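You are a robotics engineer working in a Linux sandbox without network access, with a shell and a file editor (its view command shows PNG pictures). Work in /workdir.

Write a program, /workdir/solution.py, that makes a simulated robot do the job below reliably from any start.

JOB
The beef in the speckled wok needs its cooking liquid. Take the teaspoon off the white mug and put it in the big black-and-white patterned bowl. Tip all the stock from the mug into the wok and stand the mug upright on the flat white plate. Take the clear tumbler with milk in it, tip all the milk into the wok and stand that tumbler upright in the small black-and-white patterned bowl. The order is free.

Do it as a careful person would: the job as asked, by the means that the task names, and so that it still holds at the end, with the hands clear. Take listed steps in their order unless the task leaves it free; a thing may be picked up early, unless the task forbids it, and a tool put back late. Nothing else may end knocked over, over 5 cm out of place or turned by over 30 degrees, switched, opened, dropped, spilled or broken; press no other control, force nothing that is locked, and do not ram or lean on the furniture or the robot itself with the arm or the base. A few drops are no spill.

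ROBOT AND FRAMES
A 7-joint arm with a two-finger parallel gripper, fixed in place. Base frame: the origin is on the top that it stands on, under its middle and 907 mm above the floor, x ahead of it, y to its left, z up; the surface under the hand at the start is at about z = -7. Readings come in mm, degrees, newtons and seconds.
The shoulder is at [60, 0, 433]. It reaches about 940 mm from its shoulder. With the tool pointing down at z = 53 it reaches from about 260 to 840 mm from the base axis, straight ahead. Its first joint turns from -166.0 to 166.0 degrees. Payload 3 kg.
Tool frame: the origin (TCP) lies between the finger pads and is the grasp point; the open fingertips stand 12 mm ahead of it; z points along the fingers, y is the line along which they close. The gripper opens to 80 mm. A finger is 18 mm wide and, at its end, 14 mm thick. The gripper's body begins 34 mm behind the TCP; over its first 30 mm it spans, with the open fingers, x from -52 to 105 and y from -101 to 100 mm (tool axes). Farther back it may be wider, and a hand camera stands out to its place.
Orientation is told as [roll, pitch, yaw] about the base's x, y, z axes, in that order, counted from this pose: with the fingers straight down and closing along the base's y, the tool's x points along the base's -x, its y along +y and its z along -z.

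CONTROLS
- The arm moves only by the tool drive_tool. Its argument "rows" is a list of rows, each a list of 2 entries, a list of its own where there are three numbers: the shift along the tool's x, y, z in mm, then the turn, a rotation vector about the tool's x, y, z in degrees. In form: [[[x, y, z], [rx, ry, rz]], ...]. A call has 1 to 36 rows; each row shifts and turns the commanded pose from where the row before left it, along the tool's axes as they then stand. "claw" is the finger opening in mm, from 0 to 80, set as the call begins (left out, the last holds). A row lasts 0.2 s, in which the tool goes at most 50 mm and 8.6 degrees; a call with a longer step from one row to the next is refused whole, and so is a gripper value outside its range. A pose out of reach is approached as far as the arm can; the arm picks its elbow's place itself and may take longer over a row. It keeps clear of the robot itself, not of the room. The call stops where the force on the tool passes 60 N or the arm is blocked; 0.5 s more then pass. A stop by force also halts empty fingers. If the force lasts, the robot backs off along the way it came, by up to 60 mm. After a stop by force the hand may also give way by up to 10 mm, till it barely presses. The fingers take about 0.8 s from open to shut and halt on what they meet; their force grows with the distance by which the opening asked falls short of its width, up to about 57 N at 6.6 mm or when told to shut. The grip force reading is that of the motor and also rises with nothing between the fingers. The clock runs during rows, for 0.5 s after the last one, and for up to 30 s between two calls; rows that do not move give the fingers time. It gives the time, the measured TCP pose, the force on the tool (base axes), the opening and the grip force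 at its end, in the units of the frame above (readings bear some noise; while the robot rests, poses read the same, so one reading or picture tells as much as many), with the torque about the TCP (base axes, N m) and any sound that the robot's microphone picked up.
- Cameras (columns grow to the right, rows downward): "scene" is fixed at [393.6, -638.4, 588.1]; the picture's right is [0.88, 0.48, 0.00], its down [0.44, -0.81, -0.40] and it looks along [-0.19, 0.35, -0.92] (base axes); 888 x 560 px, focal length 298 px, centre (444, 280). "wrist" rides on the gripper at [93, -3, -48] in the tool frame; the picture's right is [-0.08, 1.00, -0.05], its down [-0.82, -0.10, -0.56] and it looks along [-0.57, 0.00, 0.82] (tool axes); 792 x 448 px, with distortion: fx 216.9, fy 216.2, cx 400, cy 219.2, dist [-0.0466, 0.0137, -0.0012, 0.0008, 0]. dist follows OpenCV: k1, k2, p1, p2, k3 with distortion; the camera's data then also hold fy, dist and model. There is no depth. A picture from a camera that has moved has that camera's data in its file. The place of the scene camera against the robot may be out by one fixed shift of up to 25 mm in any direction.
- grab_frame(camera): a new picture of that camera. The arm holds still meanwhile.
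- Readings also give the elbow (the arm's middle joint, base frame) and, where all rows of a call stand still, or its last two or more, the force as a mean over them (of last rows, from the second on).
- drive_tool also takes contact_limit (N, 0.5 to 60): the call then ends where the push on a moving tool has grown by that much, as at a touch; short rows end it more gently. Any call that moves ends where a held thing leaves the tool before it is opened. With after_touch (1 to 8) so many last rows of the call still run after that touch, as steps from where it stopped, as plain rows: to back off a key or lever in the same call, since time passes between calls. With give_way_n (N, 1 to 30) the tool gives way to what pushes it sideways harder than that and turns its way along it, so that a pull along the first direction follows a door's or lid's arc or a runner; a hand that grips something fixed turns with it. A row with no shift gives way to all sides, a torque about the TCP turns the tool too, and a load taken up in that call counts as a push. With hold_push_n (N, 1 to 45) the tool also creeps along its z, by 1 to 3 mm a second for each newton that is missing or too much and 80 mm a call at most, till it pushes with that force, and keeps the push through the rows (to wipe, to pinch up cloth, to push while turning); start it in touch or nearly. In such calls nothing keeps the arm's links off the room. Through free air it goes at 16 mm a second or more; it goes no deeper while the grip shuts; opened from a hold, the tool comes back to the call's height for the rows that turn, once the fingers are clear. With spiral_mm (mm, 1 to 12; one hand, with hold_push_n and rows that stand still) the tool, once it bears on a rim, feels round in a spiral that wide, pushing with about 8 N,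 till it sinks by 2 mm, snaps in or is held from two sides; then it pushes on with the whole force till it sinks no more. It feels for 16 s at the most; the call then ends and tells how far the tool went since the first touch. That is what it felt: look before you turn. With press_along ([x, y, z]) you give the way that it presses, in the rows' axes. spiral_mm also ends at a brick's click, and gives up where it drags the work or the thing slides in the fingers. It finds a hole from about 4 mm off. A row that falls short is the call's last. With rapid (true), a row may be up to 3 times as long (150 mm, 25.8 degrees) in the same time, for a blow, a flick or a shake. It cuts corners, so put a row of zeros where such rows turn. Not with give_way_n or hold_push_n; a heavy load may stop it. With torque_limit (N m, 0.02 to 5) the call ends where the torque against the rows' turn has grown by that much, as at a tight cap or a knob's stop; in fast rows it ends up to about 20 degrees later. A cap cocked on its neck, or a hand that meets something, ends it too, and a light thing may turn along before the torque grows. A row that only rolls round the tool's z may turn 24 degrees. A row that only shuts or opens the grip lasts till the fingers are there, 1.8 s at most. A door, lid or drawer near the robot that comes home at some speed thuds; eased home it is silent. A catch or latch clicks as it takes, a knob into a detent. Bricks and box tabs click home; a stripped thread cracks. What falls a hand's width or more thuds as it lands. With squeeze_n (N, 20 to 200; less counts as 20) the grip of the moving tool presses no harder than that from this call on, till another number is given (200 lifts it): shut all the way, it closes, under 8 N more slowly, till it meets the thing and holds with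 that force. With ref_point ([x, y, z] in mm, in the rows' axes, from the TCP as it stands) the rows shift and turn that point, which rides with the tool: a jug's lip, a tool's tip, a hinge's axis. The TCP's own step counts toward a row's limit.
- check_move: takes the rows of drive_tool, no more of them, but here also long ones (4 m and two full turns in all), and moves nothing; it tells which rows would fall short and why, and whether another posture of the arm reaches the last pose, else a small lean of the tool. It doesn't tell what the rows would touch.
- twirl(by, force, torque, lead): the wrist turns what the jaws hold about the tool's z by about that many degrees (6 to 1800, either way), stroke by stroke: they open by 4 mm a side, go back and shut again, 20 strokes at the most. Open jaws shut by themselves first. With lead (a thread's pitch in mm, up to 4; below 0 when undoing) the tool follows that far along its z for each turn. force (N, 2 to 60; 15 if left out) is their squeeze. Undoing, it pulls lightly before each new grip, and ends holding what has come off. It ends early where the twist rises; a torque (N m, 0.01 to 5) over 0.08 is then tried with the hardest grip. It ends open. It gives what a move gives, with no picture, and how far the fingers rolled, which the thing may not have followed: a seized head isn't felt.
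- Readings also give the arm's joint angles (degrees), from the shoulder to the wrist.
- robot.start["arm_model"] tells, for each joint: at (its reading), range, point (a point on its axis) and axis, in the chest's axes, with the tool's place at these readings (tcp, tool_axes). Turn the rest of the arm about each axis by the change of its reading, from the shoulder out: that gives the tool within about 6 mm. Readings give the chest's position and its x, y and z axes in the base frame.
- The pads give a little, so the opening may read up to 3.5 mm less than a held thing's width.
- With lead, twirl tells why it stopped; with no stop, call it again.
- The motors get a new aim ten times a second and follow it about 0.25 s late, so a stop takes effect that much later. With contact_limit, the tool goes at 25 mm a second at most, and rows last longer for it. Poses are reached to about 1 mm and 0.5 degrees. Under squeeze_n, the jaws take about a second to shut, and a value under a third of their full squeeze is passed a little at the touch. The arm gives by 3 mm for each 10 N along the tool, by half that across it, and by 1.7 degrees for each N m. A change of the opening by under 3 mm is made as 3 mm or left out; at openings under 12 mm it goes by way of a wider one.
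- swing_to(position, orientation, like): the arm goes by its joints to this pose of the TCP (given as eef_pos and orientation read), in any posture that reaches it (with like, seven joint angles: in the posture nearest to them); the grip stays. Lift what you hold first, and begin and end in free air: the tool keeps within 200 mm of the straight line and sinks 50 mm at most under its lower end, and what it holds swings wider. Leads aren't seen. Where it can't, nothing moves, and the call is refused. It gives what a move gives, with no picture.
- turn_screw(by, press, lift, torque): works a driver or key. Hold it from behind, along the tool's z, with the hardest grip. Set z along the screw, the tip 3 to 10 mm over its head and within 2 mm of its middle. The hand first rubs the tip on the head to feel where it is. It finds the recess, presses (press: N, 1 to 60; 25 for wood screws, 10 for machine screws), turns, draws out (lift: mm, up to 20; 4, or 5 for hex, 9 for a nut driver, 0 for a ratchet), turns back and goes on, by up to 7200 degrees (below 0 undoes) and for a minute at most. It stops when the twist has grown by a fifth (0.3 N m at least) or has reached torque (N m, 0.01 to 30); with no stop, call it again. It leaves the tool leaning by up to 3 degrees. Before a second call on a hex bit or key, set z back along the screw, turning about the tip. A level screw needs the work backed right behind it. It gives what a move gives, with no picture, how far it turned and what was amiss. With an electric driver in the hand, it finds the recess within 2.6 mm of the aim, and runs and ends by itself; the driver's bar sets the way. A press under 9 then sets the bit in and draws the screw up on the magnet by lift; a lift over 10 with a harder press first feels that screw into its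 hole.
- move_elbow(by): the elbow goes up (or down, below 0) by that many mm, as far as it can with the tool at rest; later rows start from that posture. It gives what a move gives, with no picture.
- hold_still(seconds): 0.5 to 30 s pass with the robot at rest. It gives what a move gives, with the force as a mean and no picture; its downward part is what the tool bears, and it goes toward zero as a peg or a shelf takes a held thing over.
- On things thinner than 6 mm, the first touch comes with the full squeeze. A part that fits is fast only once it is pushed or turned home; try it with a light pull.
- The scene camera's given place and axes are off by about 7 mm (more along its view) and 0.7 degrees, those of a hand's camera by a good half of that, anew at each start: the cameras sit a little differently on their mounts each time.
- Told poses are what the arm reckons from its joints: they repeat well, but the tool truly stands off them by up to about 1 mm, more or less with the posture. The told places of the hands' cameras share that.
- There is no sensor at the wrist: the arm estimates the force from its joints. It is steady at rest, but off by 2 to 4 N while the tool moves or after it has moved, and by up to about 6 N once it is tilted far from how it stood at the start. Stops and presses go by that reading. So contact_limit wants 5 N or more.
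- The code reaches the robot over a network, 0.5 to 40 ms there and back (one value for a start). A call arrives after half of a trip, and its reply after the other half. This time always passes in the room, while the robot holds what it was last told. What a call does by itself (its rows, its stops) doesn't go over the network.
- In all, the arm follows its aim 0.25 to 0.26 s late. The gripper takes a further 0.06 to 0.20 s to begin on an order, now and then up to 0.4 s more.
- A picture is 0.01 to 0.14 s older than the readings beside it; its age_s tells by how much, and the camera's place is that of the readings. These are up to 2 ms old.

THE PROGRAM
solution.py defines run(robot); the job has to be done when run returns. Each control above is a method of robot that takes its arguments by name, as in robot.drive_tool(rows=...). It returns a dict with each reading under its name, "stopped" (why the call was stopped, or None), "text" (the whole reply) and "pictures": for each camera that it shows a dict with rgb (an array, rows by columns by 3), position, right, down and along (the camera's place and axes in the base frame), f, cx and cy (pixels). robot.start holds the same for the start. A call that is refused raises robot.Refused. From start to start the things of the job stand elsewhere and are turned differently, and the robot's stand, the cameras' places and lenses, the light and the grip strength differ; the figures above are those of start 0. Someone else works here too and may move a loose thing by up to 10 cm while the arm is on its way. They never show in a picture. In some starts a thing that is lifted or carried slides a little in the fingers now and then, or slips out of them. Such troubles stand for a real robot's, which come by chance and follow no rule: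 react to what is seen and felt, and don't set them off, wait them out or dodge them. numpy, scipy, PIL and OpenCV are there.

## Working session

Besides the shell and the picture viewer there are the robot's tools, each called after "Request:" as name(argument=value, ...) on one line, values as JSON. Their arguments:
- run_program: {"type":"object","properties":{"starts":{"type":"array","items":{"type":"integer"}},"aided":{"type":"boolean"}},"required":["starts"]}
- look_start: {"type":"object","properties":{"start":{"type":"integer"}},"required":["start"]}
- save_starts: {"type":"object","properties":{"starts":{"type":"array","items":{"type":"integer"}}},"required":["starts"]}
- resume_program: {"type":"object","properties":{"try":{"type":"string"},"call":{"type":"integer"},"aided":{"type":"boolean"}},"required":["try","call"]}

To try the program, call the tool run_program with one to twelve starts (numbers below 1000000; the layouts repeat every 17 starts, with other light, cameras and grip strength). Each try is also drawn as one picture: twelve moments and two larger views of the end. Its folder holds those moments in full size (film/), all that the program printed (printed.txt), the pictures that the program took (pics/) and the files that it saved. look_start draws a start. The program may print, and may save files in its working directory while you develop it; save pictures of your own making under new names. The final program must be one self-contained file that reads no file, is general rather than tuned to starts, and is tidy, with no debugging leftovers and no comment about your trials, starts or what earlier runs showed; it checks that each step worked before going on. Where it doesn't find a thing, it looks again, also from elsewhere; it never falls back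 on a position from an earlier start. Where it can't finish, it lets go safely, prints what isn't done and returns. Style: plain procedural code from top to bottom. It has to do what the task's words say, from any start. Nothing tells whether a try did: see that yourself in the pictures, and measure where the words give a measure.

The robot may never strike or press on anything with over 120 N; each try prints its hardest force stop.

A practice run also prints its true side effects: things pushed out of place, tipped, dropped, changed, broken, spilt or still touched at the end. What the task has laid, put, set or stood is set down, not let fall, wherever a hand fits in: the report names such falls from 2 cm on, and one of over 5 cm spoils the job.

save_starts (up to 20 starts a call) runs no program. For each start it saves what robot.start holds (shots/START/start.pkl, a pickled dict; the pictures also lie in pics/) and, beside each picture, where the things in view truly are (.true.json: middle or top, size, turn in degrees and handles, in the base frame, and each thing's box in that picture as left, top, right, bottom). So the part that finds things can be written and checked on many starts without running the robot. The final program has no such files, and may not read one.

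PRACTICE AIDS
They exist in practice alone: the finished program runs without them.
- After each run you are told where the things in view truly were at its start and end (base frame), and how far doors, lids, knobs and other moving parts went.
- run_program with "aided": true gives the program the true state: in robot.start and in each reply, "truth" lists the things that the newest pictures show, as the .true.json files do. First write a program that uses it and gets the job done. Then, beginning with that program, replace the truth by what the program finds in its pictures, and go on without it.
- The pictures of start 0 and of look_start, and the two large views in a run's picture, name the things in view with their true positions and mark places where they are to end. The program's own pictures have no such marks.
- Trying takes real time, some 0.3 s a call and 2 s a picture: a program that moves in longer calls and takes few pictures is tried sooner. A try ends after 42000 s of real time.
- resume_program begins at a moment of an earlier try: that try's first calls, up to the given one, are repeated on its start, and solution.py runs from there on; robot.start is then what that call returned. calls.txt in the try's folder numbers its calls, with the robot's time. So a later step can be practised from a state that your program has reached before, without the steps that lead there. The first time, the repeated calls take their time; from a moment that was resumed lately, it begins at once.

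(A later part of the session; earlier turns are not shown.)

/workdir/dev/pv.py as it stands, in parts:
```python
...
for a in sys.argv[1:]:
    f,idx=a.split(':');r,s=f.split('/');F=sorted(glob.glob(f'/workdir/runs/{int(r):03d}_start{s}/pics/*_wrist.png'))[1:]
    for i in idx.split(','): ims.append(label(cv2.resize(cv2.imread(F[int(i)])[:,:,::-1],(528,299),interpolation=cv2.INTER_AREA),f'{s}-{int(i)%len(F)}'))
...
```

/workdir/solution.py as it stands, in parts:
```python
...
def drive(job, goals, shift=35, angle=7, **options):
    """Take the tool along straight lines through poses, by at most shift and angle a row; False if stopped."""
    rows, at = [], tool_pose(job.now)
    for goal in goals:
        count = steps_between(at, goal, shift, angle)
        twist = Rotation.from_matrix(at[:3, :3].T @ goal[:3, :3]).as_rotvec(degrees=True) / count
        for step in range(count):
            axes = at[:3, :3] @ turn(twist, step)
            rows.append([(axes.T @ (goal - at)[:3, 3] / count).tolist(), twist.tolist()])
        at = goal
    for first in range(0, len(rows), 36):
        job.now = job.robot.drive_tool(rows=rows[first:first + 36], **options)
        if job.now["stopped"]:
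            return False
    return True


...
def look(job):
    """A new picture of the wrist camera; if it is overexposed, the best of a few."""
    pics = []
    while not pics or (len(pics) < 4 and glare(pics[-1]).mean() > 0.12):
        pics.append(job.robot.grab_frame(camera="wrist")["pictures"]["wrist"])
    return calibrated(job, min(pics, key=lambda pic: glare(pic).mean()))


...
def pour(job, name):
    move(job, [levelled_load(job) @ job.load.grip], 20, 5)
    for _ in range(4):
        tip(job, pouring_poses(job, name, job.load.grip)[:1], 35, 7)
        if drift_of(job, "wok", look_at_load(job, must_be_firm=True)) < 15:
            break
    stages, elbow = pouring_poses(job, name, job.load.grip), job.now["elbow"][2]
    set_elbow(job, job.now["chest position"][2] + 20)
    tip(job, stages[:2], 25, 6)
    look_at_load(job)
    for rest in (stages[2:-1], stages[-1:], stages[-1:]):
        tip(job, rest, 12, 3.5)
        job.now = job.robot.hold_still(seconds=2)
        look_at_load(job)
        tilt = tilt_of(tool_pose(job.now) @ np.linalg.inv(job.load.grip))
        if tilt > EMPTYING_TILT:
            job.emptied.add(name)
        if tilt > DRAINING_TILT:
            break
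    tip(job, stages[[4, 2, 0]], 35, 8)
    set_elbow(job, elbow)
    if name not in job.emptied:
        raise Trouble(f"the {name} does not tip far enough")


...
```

View /workdir/dev/ends0.png

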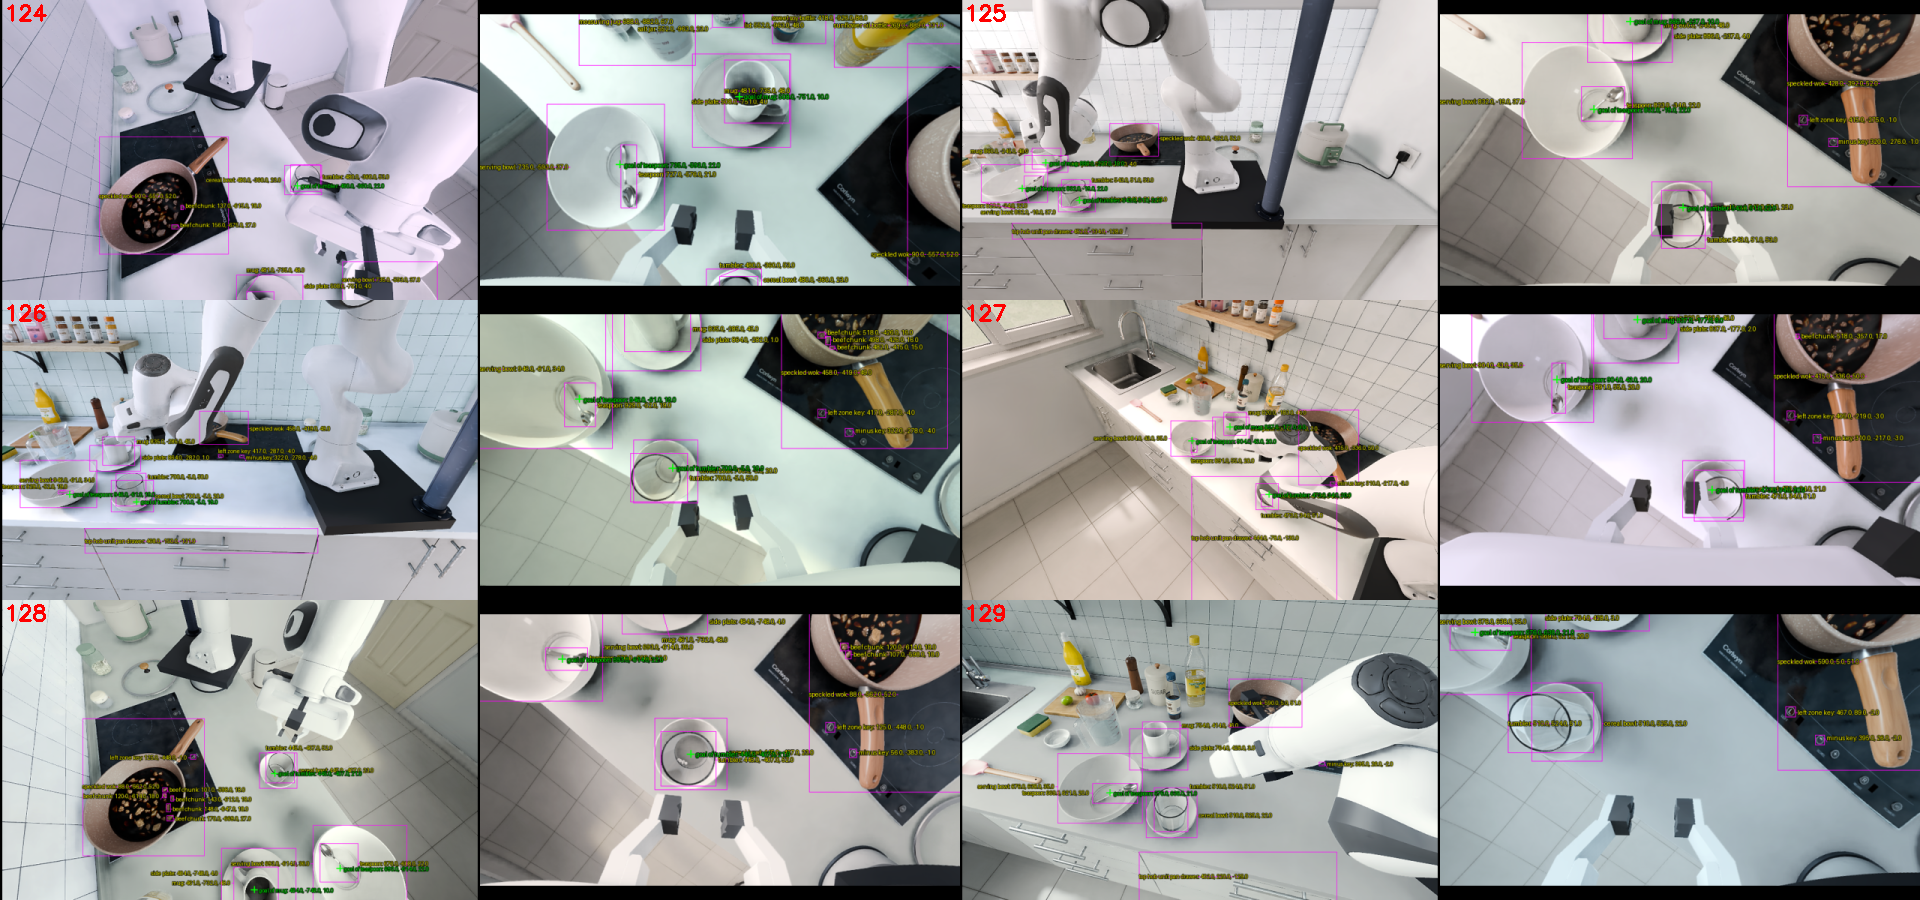

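View /workdir/dev/ends1.png

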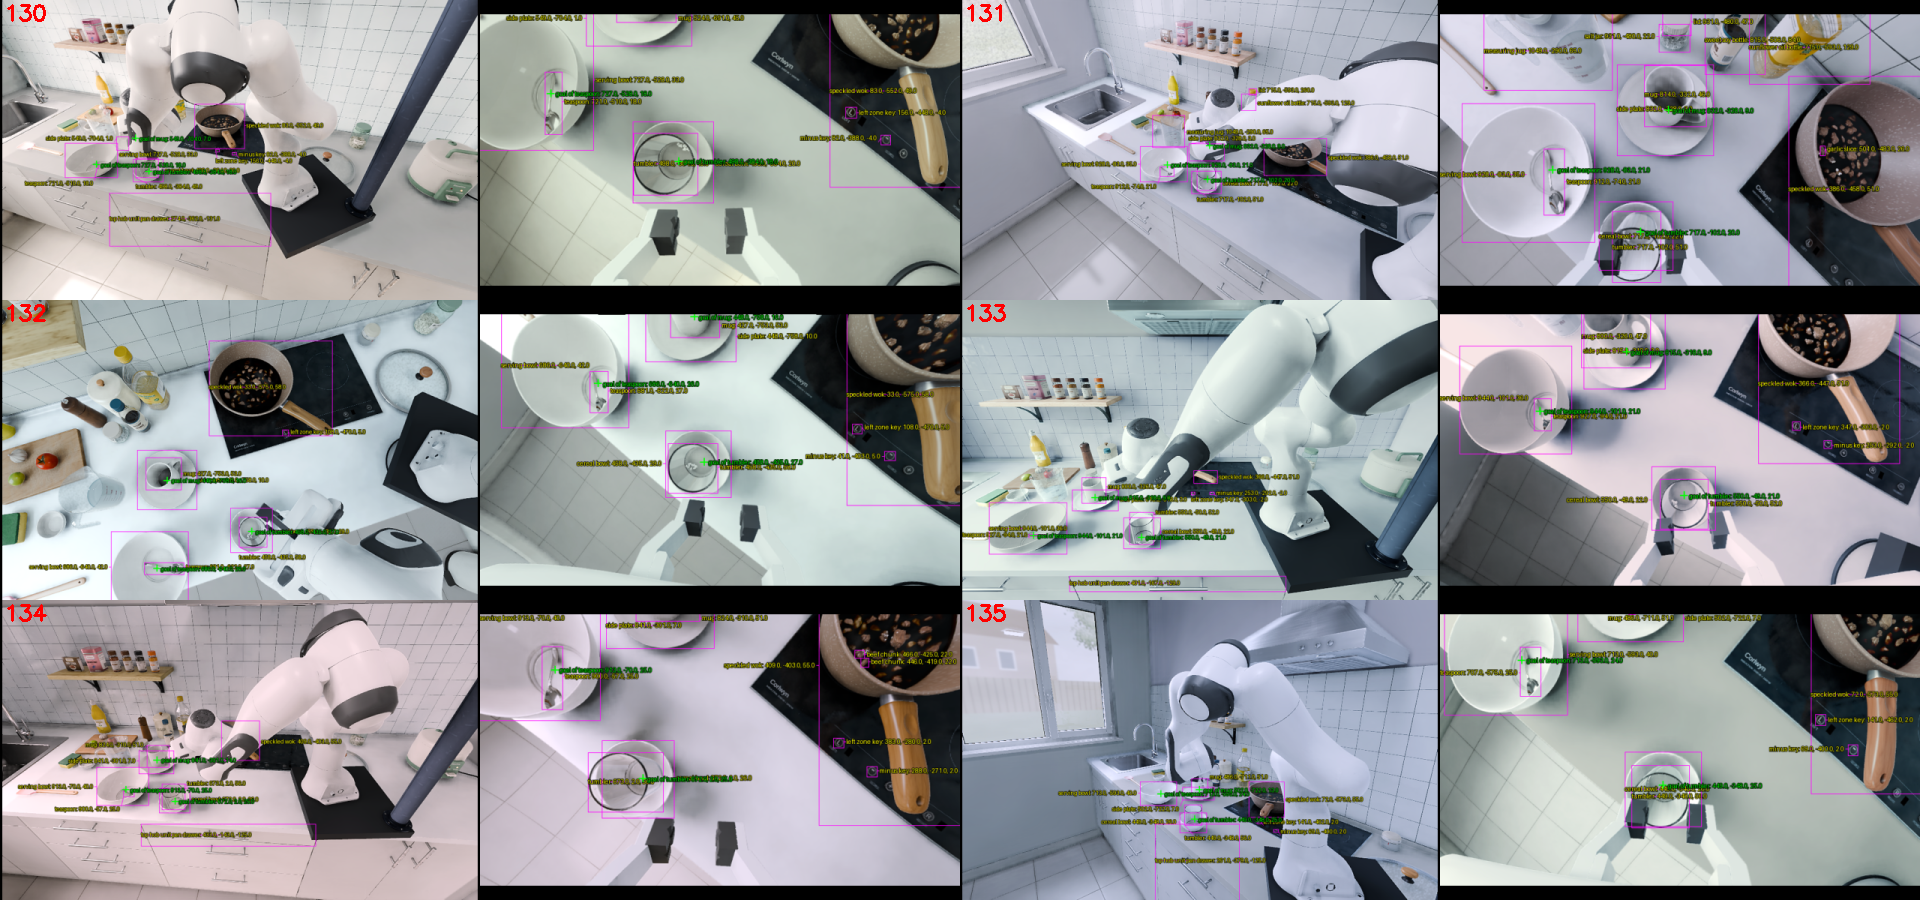

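Request:
run_program(starts=[136,137,138,139,140])

```text
start 136: the program ran to its end; ended at 154 s after 94 calls; force stops 0; side effects: none; picture: runs/051_start136/film.png
truly, at the start (base frame, mm): teaspoon middle [276.0, -766.0, 94.0], turned 115.0 degrees; serving bowl middle [655.0, -615.0, 35.0], turned 143.0 degrees; mug middle [268.0, -750.0, 40.0], turned 115.0 degrees; speckled wok middle [33.0, -566.0, 51.0], turned 72.0 degrees; side plate middle [460.0, -744.0, 3.0], turned 126.0 degrees; tumbler middle [344.0, -621.0, 39.0], turned 131.0 degrees; cereal bowl middle [389.0, -397.0, 22.0], turned 136.0 degrees
truly, at the end (base frame, mm): teaspoon middle [654.0, -596.0, 21.0], turned 96.0 degrees; serving bowl middle [655.0, -615.0, 35.0], turned 143.0 degrees; mug middle [448.0, -730.0, 46.0], turned 130.0 degrees; speckled wok middle [33.0, -566.0, 51.0], turned 72.0 degrees; side plate middle [460.0, -744.0, 3.0], turned 126.0 degrees; tumbler middle [388.0, -398.0, 51.0], turned 98.0 degrees; cereal bowl middle [388.0, -398.0, 22.0], turned 136.0 degrees; left zone key middle [104.0, -463.0, -2.0], slid to -0.0 (shut 0.0, open 2.0); minus key middle [36.0, -396.0, -2.0], slid to -0.0 (shut 0.0, open 2.0); beef chunk middle [81.0, -623.0, 17.0], turned 122.0 degrees
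truly, parts that move: left zone key slides from 0 (shut) to 2 (open) mm: -0 at the start, -0 to -0 on the way, -0 at the end; minus key slides from 0 (shut) to 2 (open) mm: -0 at the start, -0 to -0 on the way, -0 at the end

start 137: the program ran to its end; ended at 153 s after 96 calls; force stops 0; side effects: none; picture: runs/051_start137/film.png
truly, at the start (base frame, mm): teaspoon middle [787.0, 172.0, 92.0], turned -135.0 degrees; serving bowl middle [697.0, 582.0, 33.0], turned 101.0 degrees; mug middle [774.0, 159.0, 38.0], turned -135.0 degrees; speckled wok middle [585.0, -29.0, 49.0], turned 168.0 degrees; side plate middle [814.0, 349.0, 1.0], turned -121.0 degrees; tumbler middle [649.0, 251.0, 37.0], turned -139.0 degrees; cereal bowl middle [419.0, 344.0, 20.0], turned -32.0 degrees
truly, at the end (base frame, mm): teaspoon middle [678.0, 580.0, 18.0], turned -180.0 degrees; serving bowl middle [697.0, 582.0, 33.0], turned 101.0 degrees; mug middle [807.0, 333.0, 45.0], turned -118.0 degrees; speckled wok middle [585.0, -29.0, 49.0], turned 168.0 degrees; side plate middle [814.0, 349.0, 1.0], turned -121.0 degrees; tumbler middle [420.0, 344.0, 50.0], turned -165.0 degrees; cereal bowl middle [420.0, 344.0, 20.0], turned -32.0 degrees; left zone key middle [472.0, 45.0, -4.0], slid to -0.0 (shut 0.0, open 2.0); top hob unit pan drawer middle [412.0, 179.0, -131.0], slid to 0.0 (shut 0.0, open 475.0); minus key middle [398.0, -14.0, -4.0], slid to -0.0 (shut 0.0, open 2.0)
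truly, parts that move: top hob unit pan drawer slides from 0 (shut) to 475 (open) mm: 0 at the start, 0 to 0 on the way, 0 at the end; left zone key slides from 0 (shut) to 2 (open) mm: -0 at the start, -0 to -0 on the way, -0 at the end; minus key slides from 0 (shut) to 2 (open) mm: -0 at the start, -0 to -0 on the way, -0 at the end; top left unit drawer slides from 0 (shut) to 475 (open) mm: 0 at the start, 0 to 0 on the way, 0 at the end; plus key slides from 0 (shut) to 2 (open) mm: -0 at the start, -0 to -0 on the way, -0 at the end

start 138: the program ran to its end; ended at 159 s after 95 calls; force stops 0; side effects: none; picture: runs/051_start138/film.png
truly, at the start (base frame, mm): teaspoon middle [365.0, -713.0, 94.0], turned 153.0 degrees; serving bowl middle [722.0, -552.0, 35.0], turned 134.0 degrees; mug middle [349.0, -705.0, 40.0], turned 153.0 degrees; speckled wok middle [98.0, -556.0, 51.0], turned 97.0 degrees; side plate middle [520.0, -672.0, 3.0], turned 153.0 degrees; tumbler middle [404.0, -546.0, 39.0], turned 147.0 degrees; cereal bowl middle [508.0, -316.0, 22.0], turned -165.0 degrees; beef chunk middle [185.0, -578.0, 19.0], turned -140.0 degrees; left zone key middle [144.0, -425.0, -2.0], slid to -0.0 (shut 0.0, open 2.0); beef chunk middle [147.0, -572.0, 16.0], turned 155.0 degrees; beef chunk middle [167.0, -587.0, 17.0], turned 148.0 degrees; garlic slice middle [89.0, -570.0, 25.0], turned -152.0 degrees; beef chunk middle [120.0, -566.0, 16.0], turned 159.0 degrees; garlic slice middle [124.0, -609.0, 25.0], turned 173.0 degrees; beef chunk middle [128.0, -584.0, 17.0], turned -122.0 degrees; beef chunk middle [211.0, -632.0, 26.0], turned 77.0 degrees
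truly, at the end (base frame, mm): teaspoon middle [704.0, -554.0, 21.0], turned 180.0 degrees; serving bowl middle [722.0, -552.0, 35.0], turned 134.0 degrees; mug middle [502.0, -678.0, 46.0], turned -169.0 degrees; speckled wok middle [98.0, -556.0, 51.0], turned 97.0 degrees; side plate middle [520.0, -673.0, 3.0], turned 153.0 degrees; tumbler middle [506.0, -315.0, 51.0], turned 121.0 degrees; cereal bowl middle [506.0, -315.0, 22.0], turned -165.0 degrees; left zone key middle [144.0, -425.0, -2.0], slid to -0.0 (shut 0.0, open 2.0); beef chunk middle [166.0, -587.0, 17.0], turned 148.0 degrees; beef chunk middle [210.0, -632.0, 26.0], turned 72.0 degrees; beef chunk middle [182.0, -618.0, 17.0], turned 141.0 degrees; minus key middle [69.0, -366.0, -2.0], slid to -0.0 (shut 0.0, open 2.0); shallot slice middle [176.0, -636.0, 26.0], turned -155.0 degrees; beef chunk middle [120.0, -566.0, 16.0], turned 160.0 degrees; beef chunk middle [158.0, -612.0, 15.0], turned 145.0 degrees; beef chunk middle [144.0, -596.0, 17.0], turned -161.0 degrees
truly, parts that move: left zone key slides from 0 (shut) to 2 (open) mm: -0 at the start, -0 to -0 on the way, -0 at the end; minus key slides from 0 (shut) to 2 (open) mm: -0 at the start, -0 to -0 on the way, -0 at the end; plus key slides from 0 (shut) to 2 (open) mm: -0 at the start, -0 to -0 on the way, -0 at the end; right zone key slides from 0 (shut) to 2 (open) mm: -0 at the start, -0 to -0 on the way, -0 at the end

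start 139: the program ran to its end; ended at 156 s after 93 calls; force stops 0; side effects: none; picture: runs/051_start139/film.png
truly, at the start (base frame, mm): teaspoon middle [750.0, -375.0, 96.0], turned 174.0 degrees; serving bowl middle [877.0, 68.0, 38.0], turned 117.0 degrees; mug middle [732.0, -373.0, 43.0], turned 174.0 degrees; speckled wok middle [458.0, -359.0, 54.0], turned 117.0 degrees; side plate middle [888.0, -215.0, 6.0], turned -174.0 degrees; tumbler middle [688.0, -220.0, 42.0], turned 164.0 degrees; cereal bowl middle [602.0, 72.0, 24.0], turned 101.0 degrees
truly, at the end (base frame, mm): teaspoon middle [861.0, 78.0, 24.0], turned 143.0 degrees; serving bowl middle [877.0, 68.0, 38.0], turned 117.0 degrees; mug middle [857.0, -217.0, 49.0], turned -168.0 degrees; speckled wok middle [458.0, -359.0, 54.0], turned 117.0 degrees; side plate middle [888.0, -215.0, 6.0], turned -174.0 degrees; tumbler middle [601.0, 70.0, 54.0], turned 141.0 degrees; cereal bowl middle [601.0, 69.0, 24.0], turned 101.0 degrees; left zone key middle [419.0, -247.0, 1.0], slid to -0.0 (shut 0.0, open 2.0); top hob unit pan drawer middle [456.0, -106.0, -127.0], slid to 0.0 (shut 0.0, open 475.0); minus key middle [324.0, -247.0, 1.0], slid to -0.0 (shut 0.0, open 2.0); beef chunk middle [495.0, -375.0, 20.0], turned -102.0 degrees; beef chunk middle [558.0, -389.0, 20.0], turned 161.0 degrees; beef chunk middle [514.0, -381.0, 20.0], turned -141.0 degrees
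truly, parts that move: top hob unit pan drawer slides from 0 (shut) to 475 (open) mm: 0 at the start, 0 to 0 on the way, 0 at the end; left zone key slides from 0 (shut) to 2 (open) mm: -0 at the start, -0 to -0 on the way, -0 at the end; minus key slides from 0 (shut) to 2 (open) mm: -0 at the start, -0 to -0 on the way, -0 at the end; top left unit drawer slides from 0 (shut) to 475 (open) mm: 0 at the start, 0 to 0 on the way, 0 at the end; plus key slides from 0 (shut) to 2 (open) mm: -0 at the start, -0 to -0 on the way, -0 at the end; right zone key slides from 0 (shut) to 2 (open) mm: -0 at the start, -0 to -0 on the way, -0 at the end

start 140: the program ran to its end; ended at 157 s after 93 calls; force stops 0; side effects: none; picture: runs/051_start140/film.png
truly, at the start (base frame, mm): teaspoon middle [297.0, -744.0, 96.0], turned 125.0 degrees; serving bowl middle [691.0, -572.0, 38.0], turned -51.0 degrees; mug middle [287.0, -729.0, 43.0], turned 125.0 degrees; speckled wok middle [75.0, -543.0, 53.0], turned 82.0 degrees; side plate middle [490.0, -700.0, 5.0], turned 144.0 degrees; tumbler middle [386.0, -560.0, 41.0], turned 149.0 degrees; cereal bowl middle [488.0, -408.0, 24.0], turned 82.0 degrees; plus key middle [22.0, -329.0, 0.0], slid to -0.0 (shut 0.0, open 2.0); minus key middle [59.0, -362.0, 0.0], slid to -0.0 (shut 0.0, open 2.0); right zone key middle [-48.0, -265.0, 0.0], slid to -0.0 (shut 0.0, open 2.0); shallot slice middle [32.0, -532.0, 26.0], turned -175.0 degrees; left zone key middle [130.0, -426.0, 0.0], slid to -0.0 (shut 0.0, open 2.0); beef chunk middle [10.0, -545.0, 22.0], turned 67.0 degrees; beef chunk middle [50.0, -539.0, 22.0], turned 130.0 degrees; beef chunk middle [30.0, -546.0, 22.0], turned 165.0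 degrees; hob power key middle [-119.0, -201.0, 0.0], slid to -0.0 (shut 0.0, open 2.0)
truly, at the end (base frame, mm): teaspoon middle [688.0, -553.0, 23.0], turned 98.0 degrees; serving bowl middle [691.0, -572.0, 38.0], turned -51.0 degrees; mug middle [474.0, -690.0, 49.0], turned 144.0 degrees; speckled wok middle [75.0, -543.0, 53.0], turned 82.0 degrees; side plate middle [490.0, -700.0, 5.0], turned 144.0 degrees; tumbler middle [488.0, -406.0, 54.0], turned 159.0 degrees; cereal bowl middle [488.0, -406.0, 24.0], turned 82.0 degrees; left zone key middle [130.0, -426.0, 0.0], slid to -0.0 (shut 0.0, open 2.0); minus key middle [59.0, -362.0, 0.0], slid to -0.0 (shut 0.0, open 2.0); beef chunk middle [133.0, -590.0, 19.0], turned 133.0 degrees; beef chunk middle [163.0, -646.0, 28.0], turned 58.0 degrees; beef chunk middle [140.0, -625.0, 20.0], turned 126.0 degrees
truly, parts that move: plus key slides from 0 (shut) to 2 (open) mm: -0 at the start, -0 to -0 on the way, -0 at the end; minus key slides from 0 (shut) to 2 (open) mm: -0 at the start, -0 to -0 on the way, -0 at the end; right zone key slides from 0 (shut) to 2 (open) mm: -0 at the start, -0 to -0 on the way, -0 at the end; left zone key slides from 0 (shut) to 2 (open) mm: -0 at the start, -0 to -0 on the way, -0 at the end; hob power key slides from 0 (shut) to 2 (open) mm: -0 at the start, -0 to -0 on the way, -0 at the end
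```

```bash
cd /workdir; cat runs/051_*/printed.txt; cmp solution.py dev/final_v3.py && echo same; grep -nE "TRACE|truth|open\(|pickle" solution.py; python - <<'E'
import cv2,numpy as np,glob
cols=[]
for d in sorted(glob.glob('runs/051_*')):
    F=sorted(glob.glob(d+'/pics/*_wrist.png'))[1:];calls=[l.split()[-1] for l in open(d+'/calls.txt')]
    grabs=[i for i,c in enumerate(calls) if c=='grab_frame'];holds=[i for i,c in enumerate(calls) if c=='hold_still']
    col=[]
    for h in (holds[1],holds[3]):
        nxt=next(i for i in range(h,len(calls)) if calls[i]=='drive_tool');k=next(n for n,i in enumerate(grabs) if i>nxt)
        im=cv2.imread(F[k]);H,W=im.shape[:2];im=cv2.resize(im[int(H*.35):,int(W*.36):int(W*.8)],(320,270));cv2.putText(im,d[-3:],(4,20),0,.7,(0,0,255),2);col.append(im)
    cols.append(np.vstack(col))
cv2.imwrite('dev/cups.png',np.hstack(cols))
E
```

```text
same
```

View /workdir/dev/cups.png

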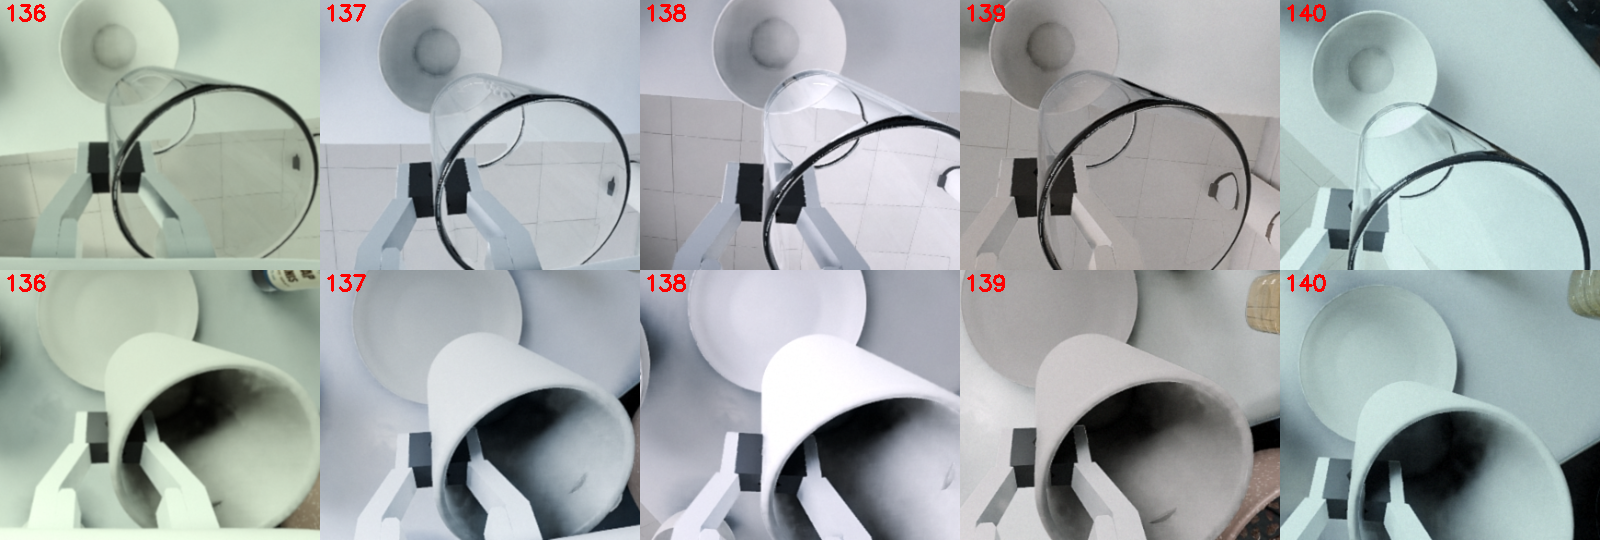

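```bash
cd /workdir; cmp solution.py runs/051_start140/solution.py && echo same_as_run; python - <<'E'
import cv2,numpy as np,glob
cols=[]
for d in sorted(glob.glob('runs/051_*')):
    F=sorted(glob.glob(d+'/pics/*_wrist.png'))[1:];calls=[l.split()[-1] for l in open(d+'/calls.txt')]
    grabs=[i for i,c in enumerate(calls) if c=='grab_frame'];holds=[i for i,c in enumerate(calls) if c=='hold_still']
    col=[]
    for k in (next(n for n,i in enumerate(grabs) if i>holds[3]),-1):
        im=cv2.imread(F[k]);H,W=im.shape[:2];im=im[int(H*.35):,int(W*.4):int(W*.8)] if k>0 else im[int(H*.3):int(H*.8),int(W*.42):int(W*.75)]
        im=np.uint8(255*(cv2.resize(im,(320,270))/255)**.4);cv2.putText(im,d[-3:],(4,20),0,.7,(0,0,255),2);col.append(im)
    cols.append(np.vstack(col))
cv2.imwrite('dev/mugs.png',np.hstack(cols))
E
```

```text
same_as_run
```

View /workdir/dev/mugs.png

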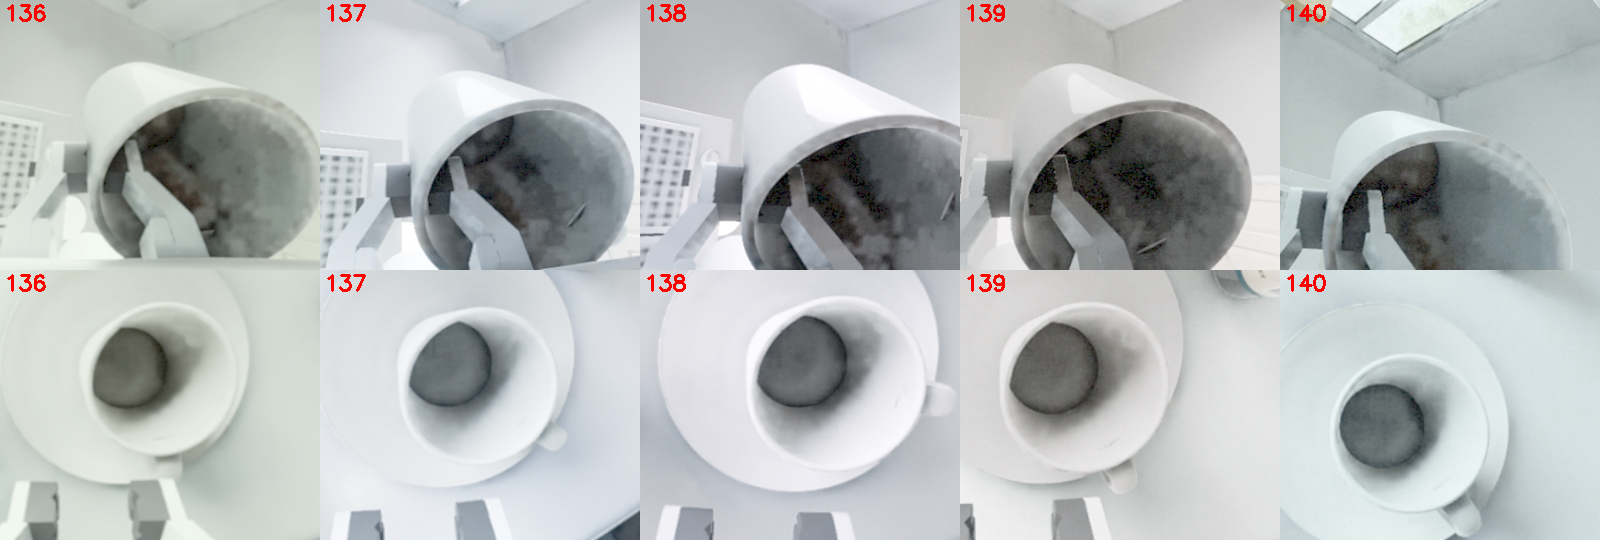

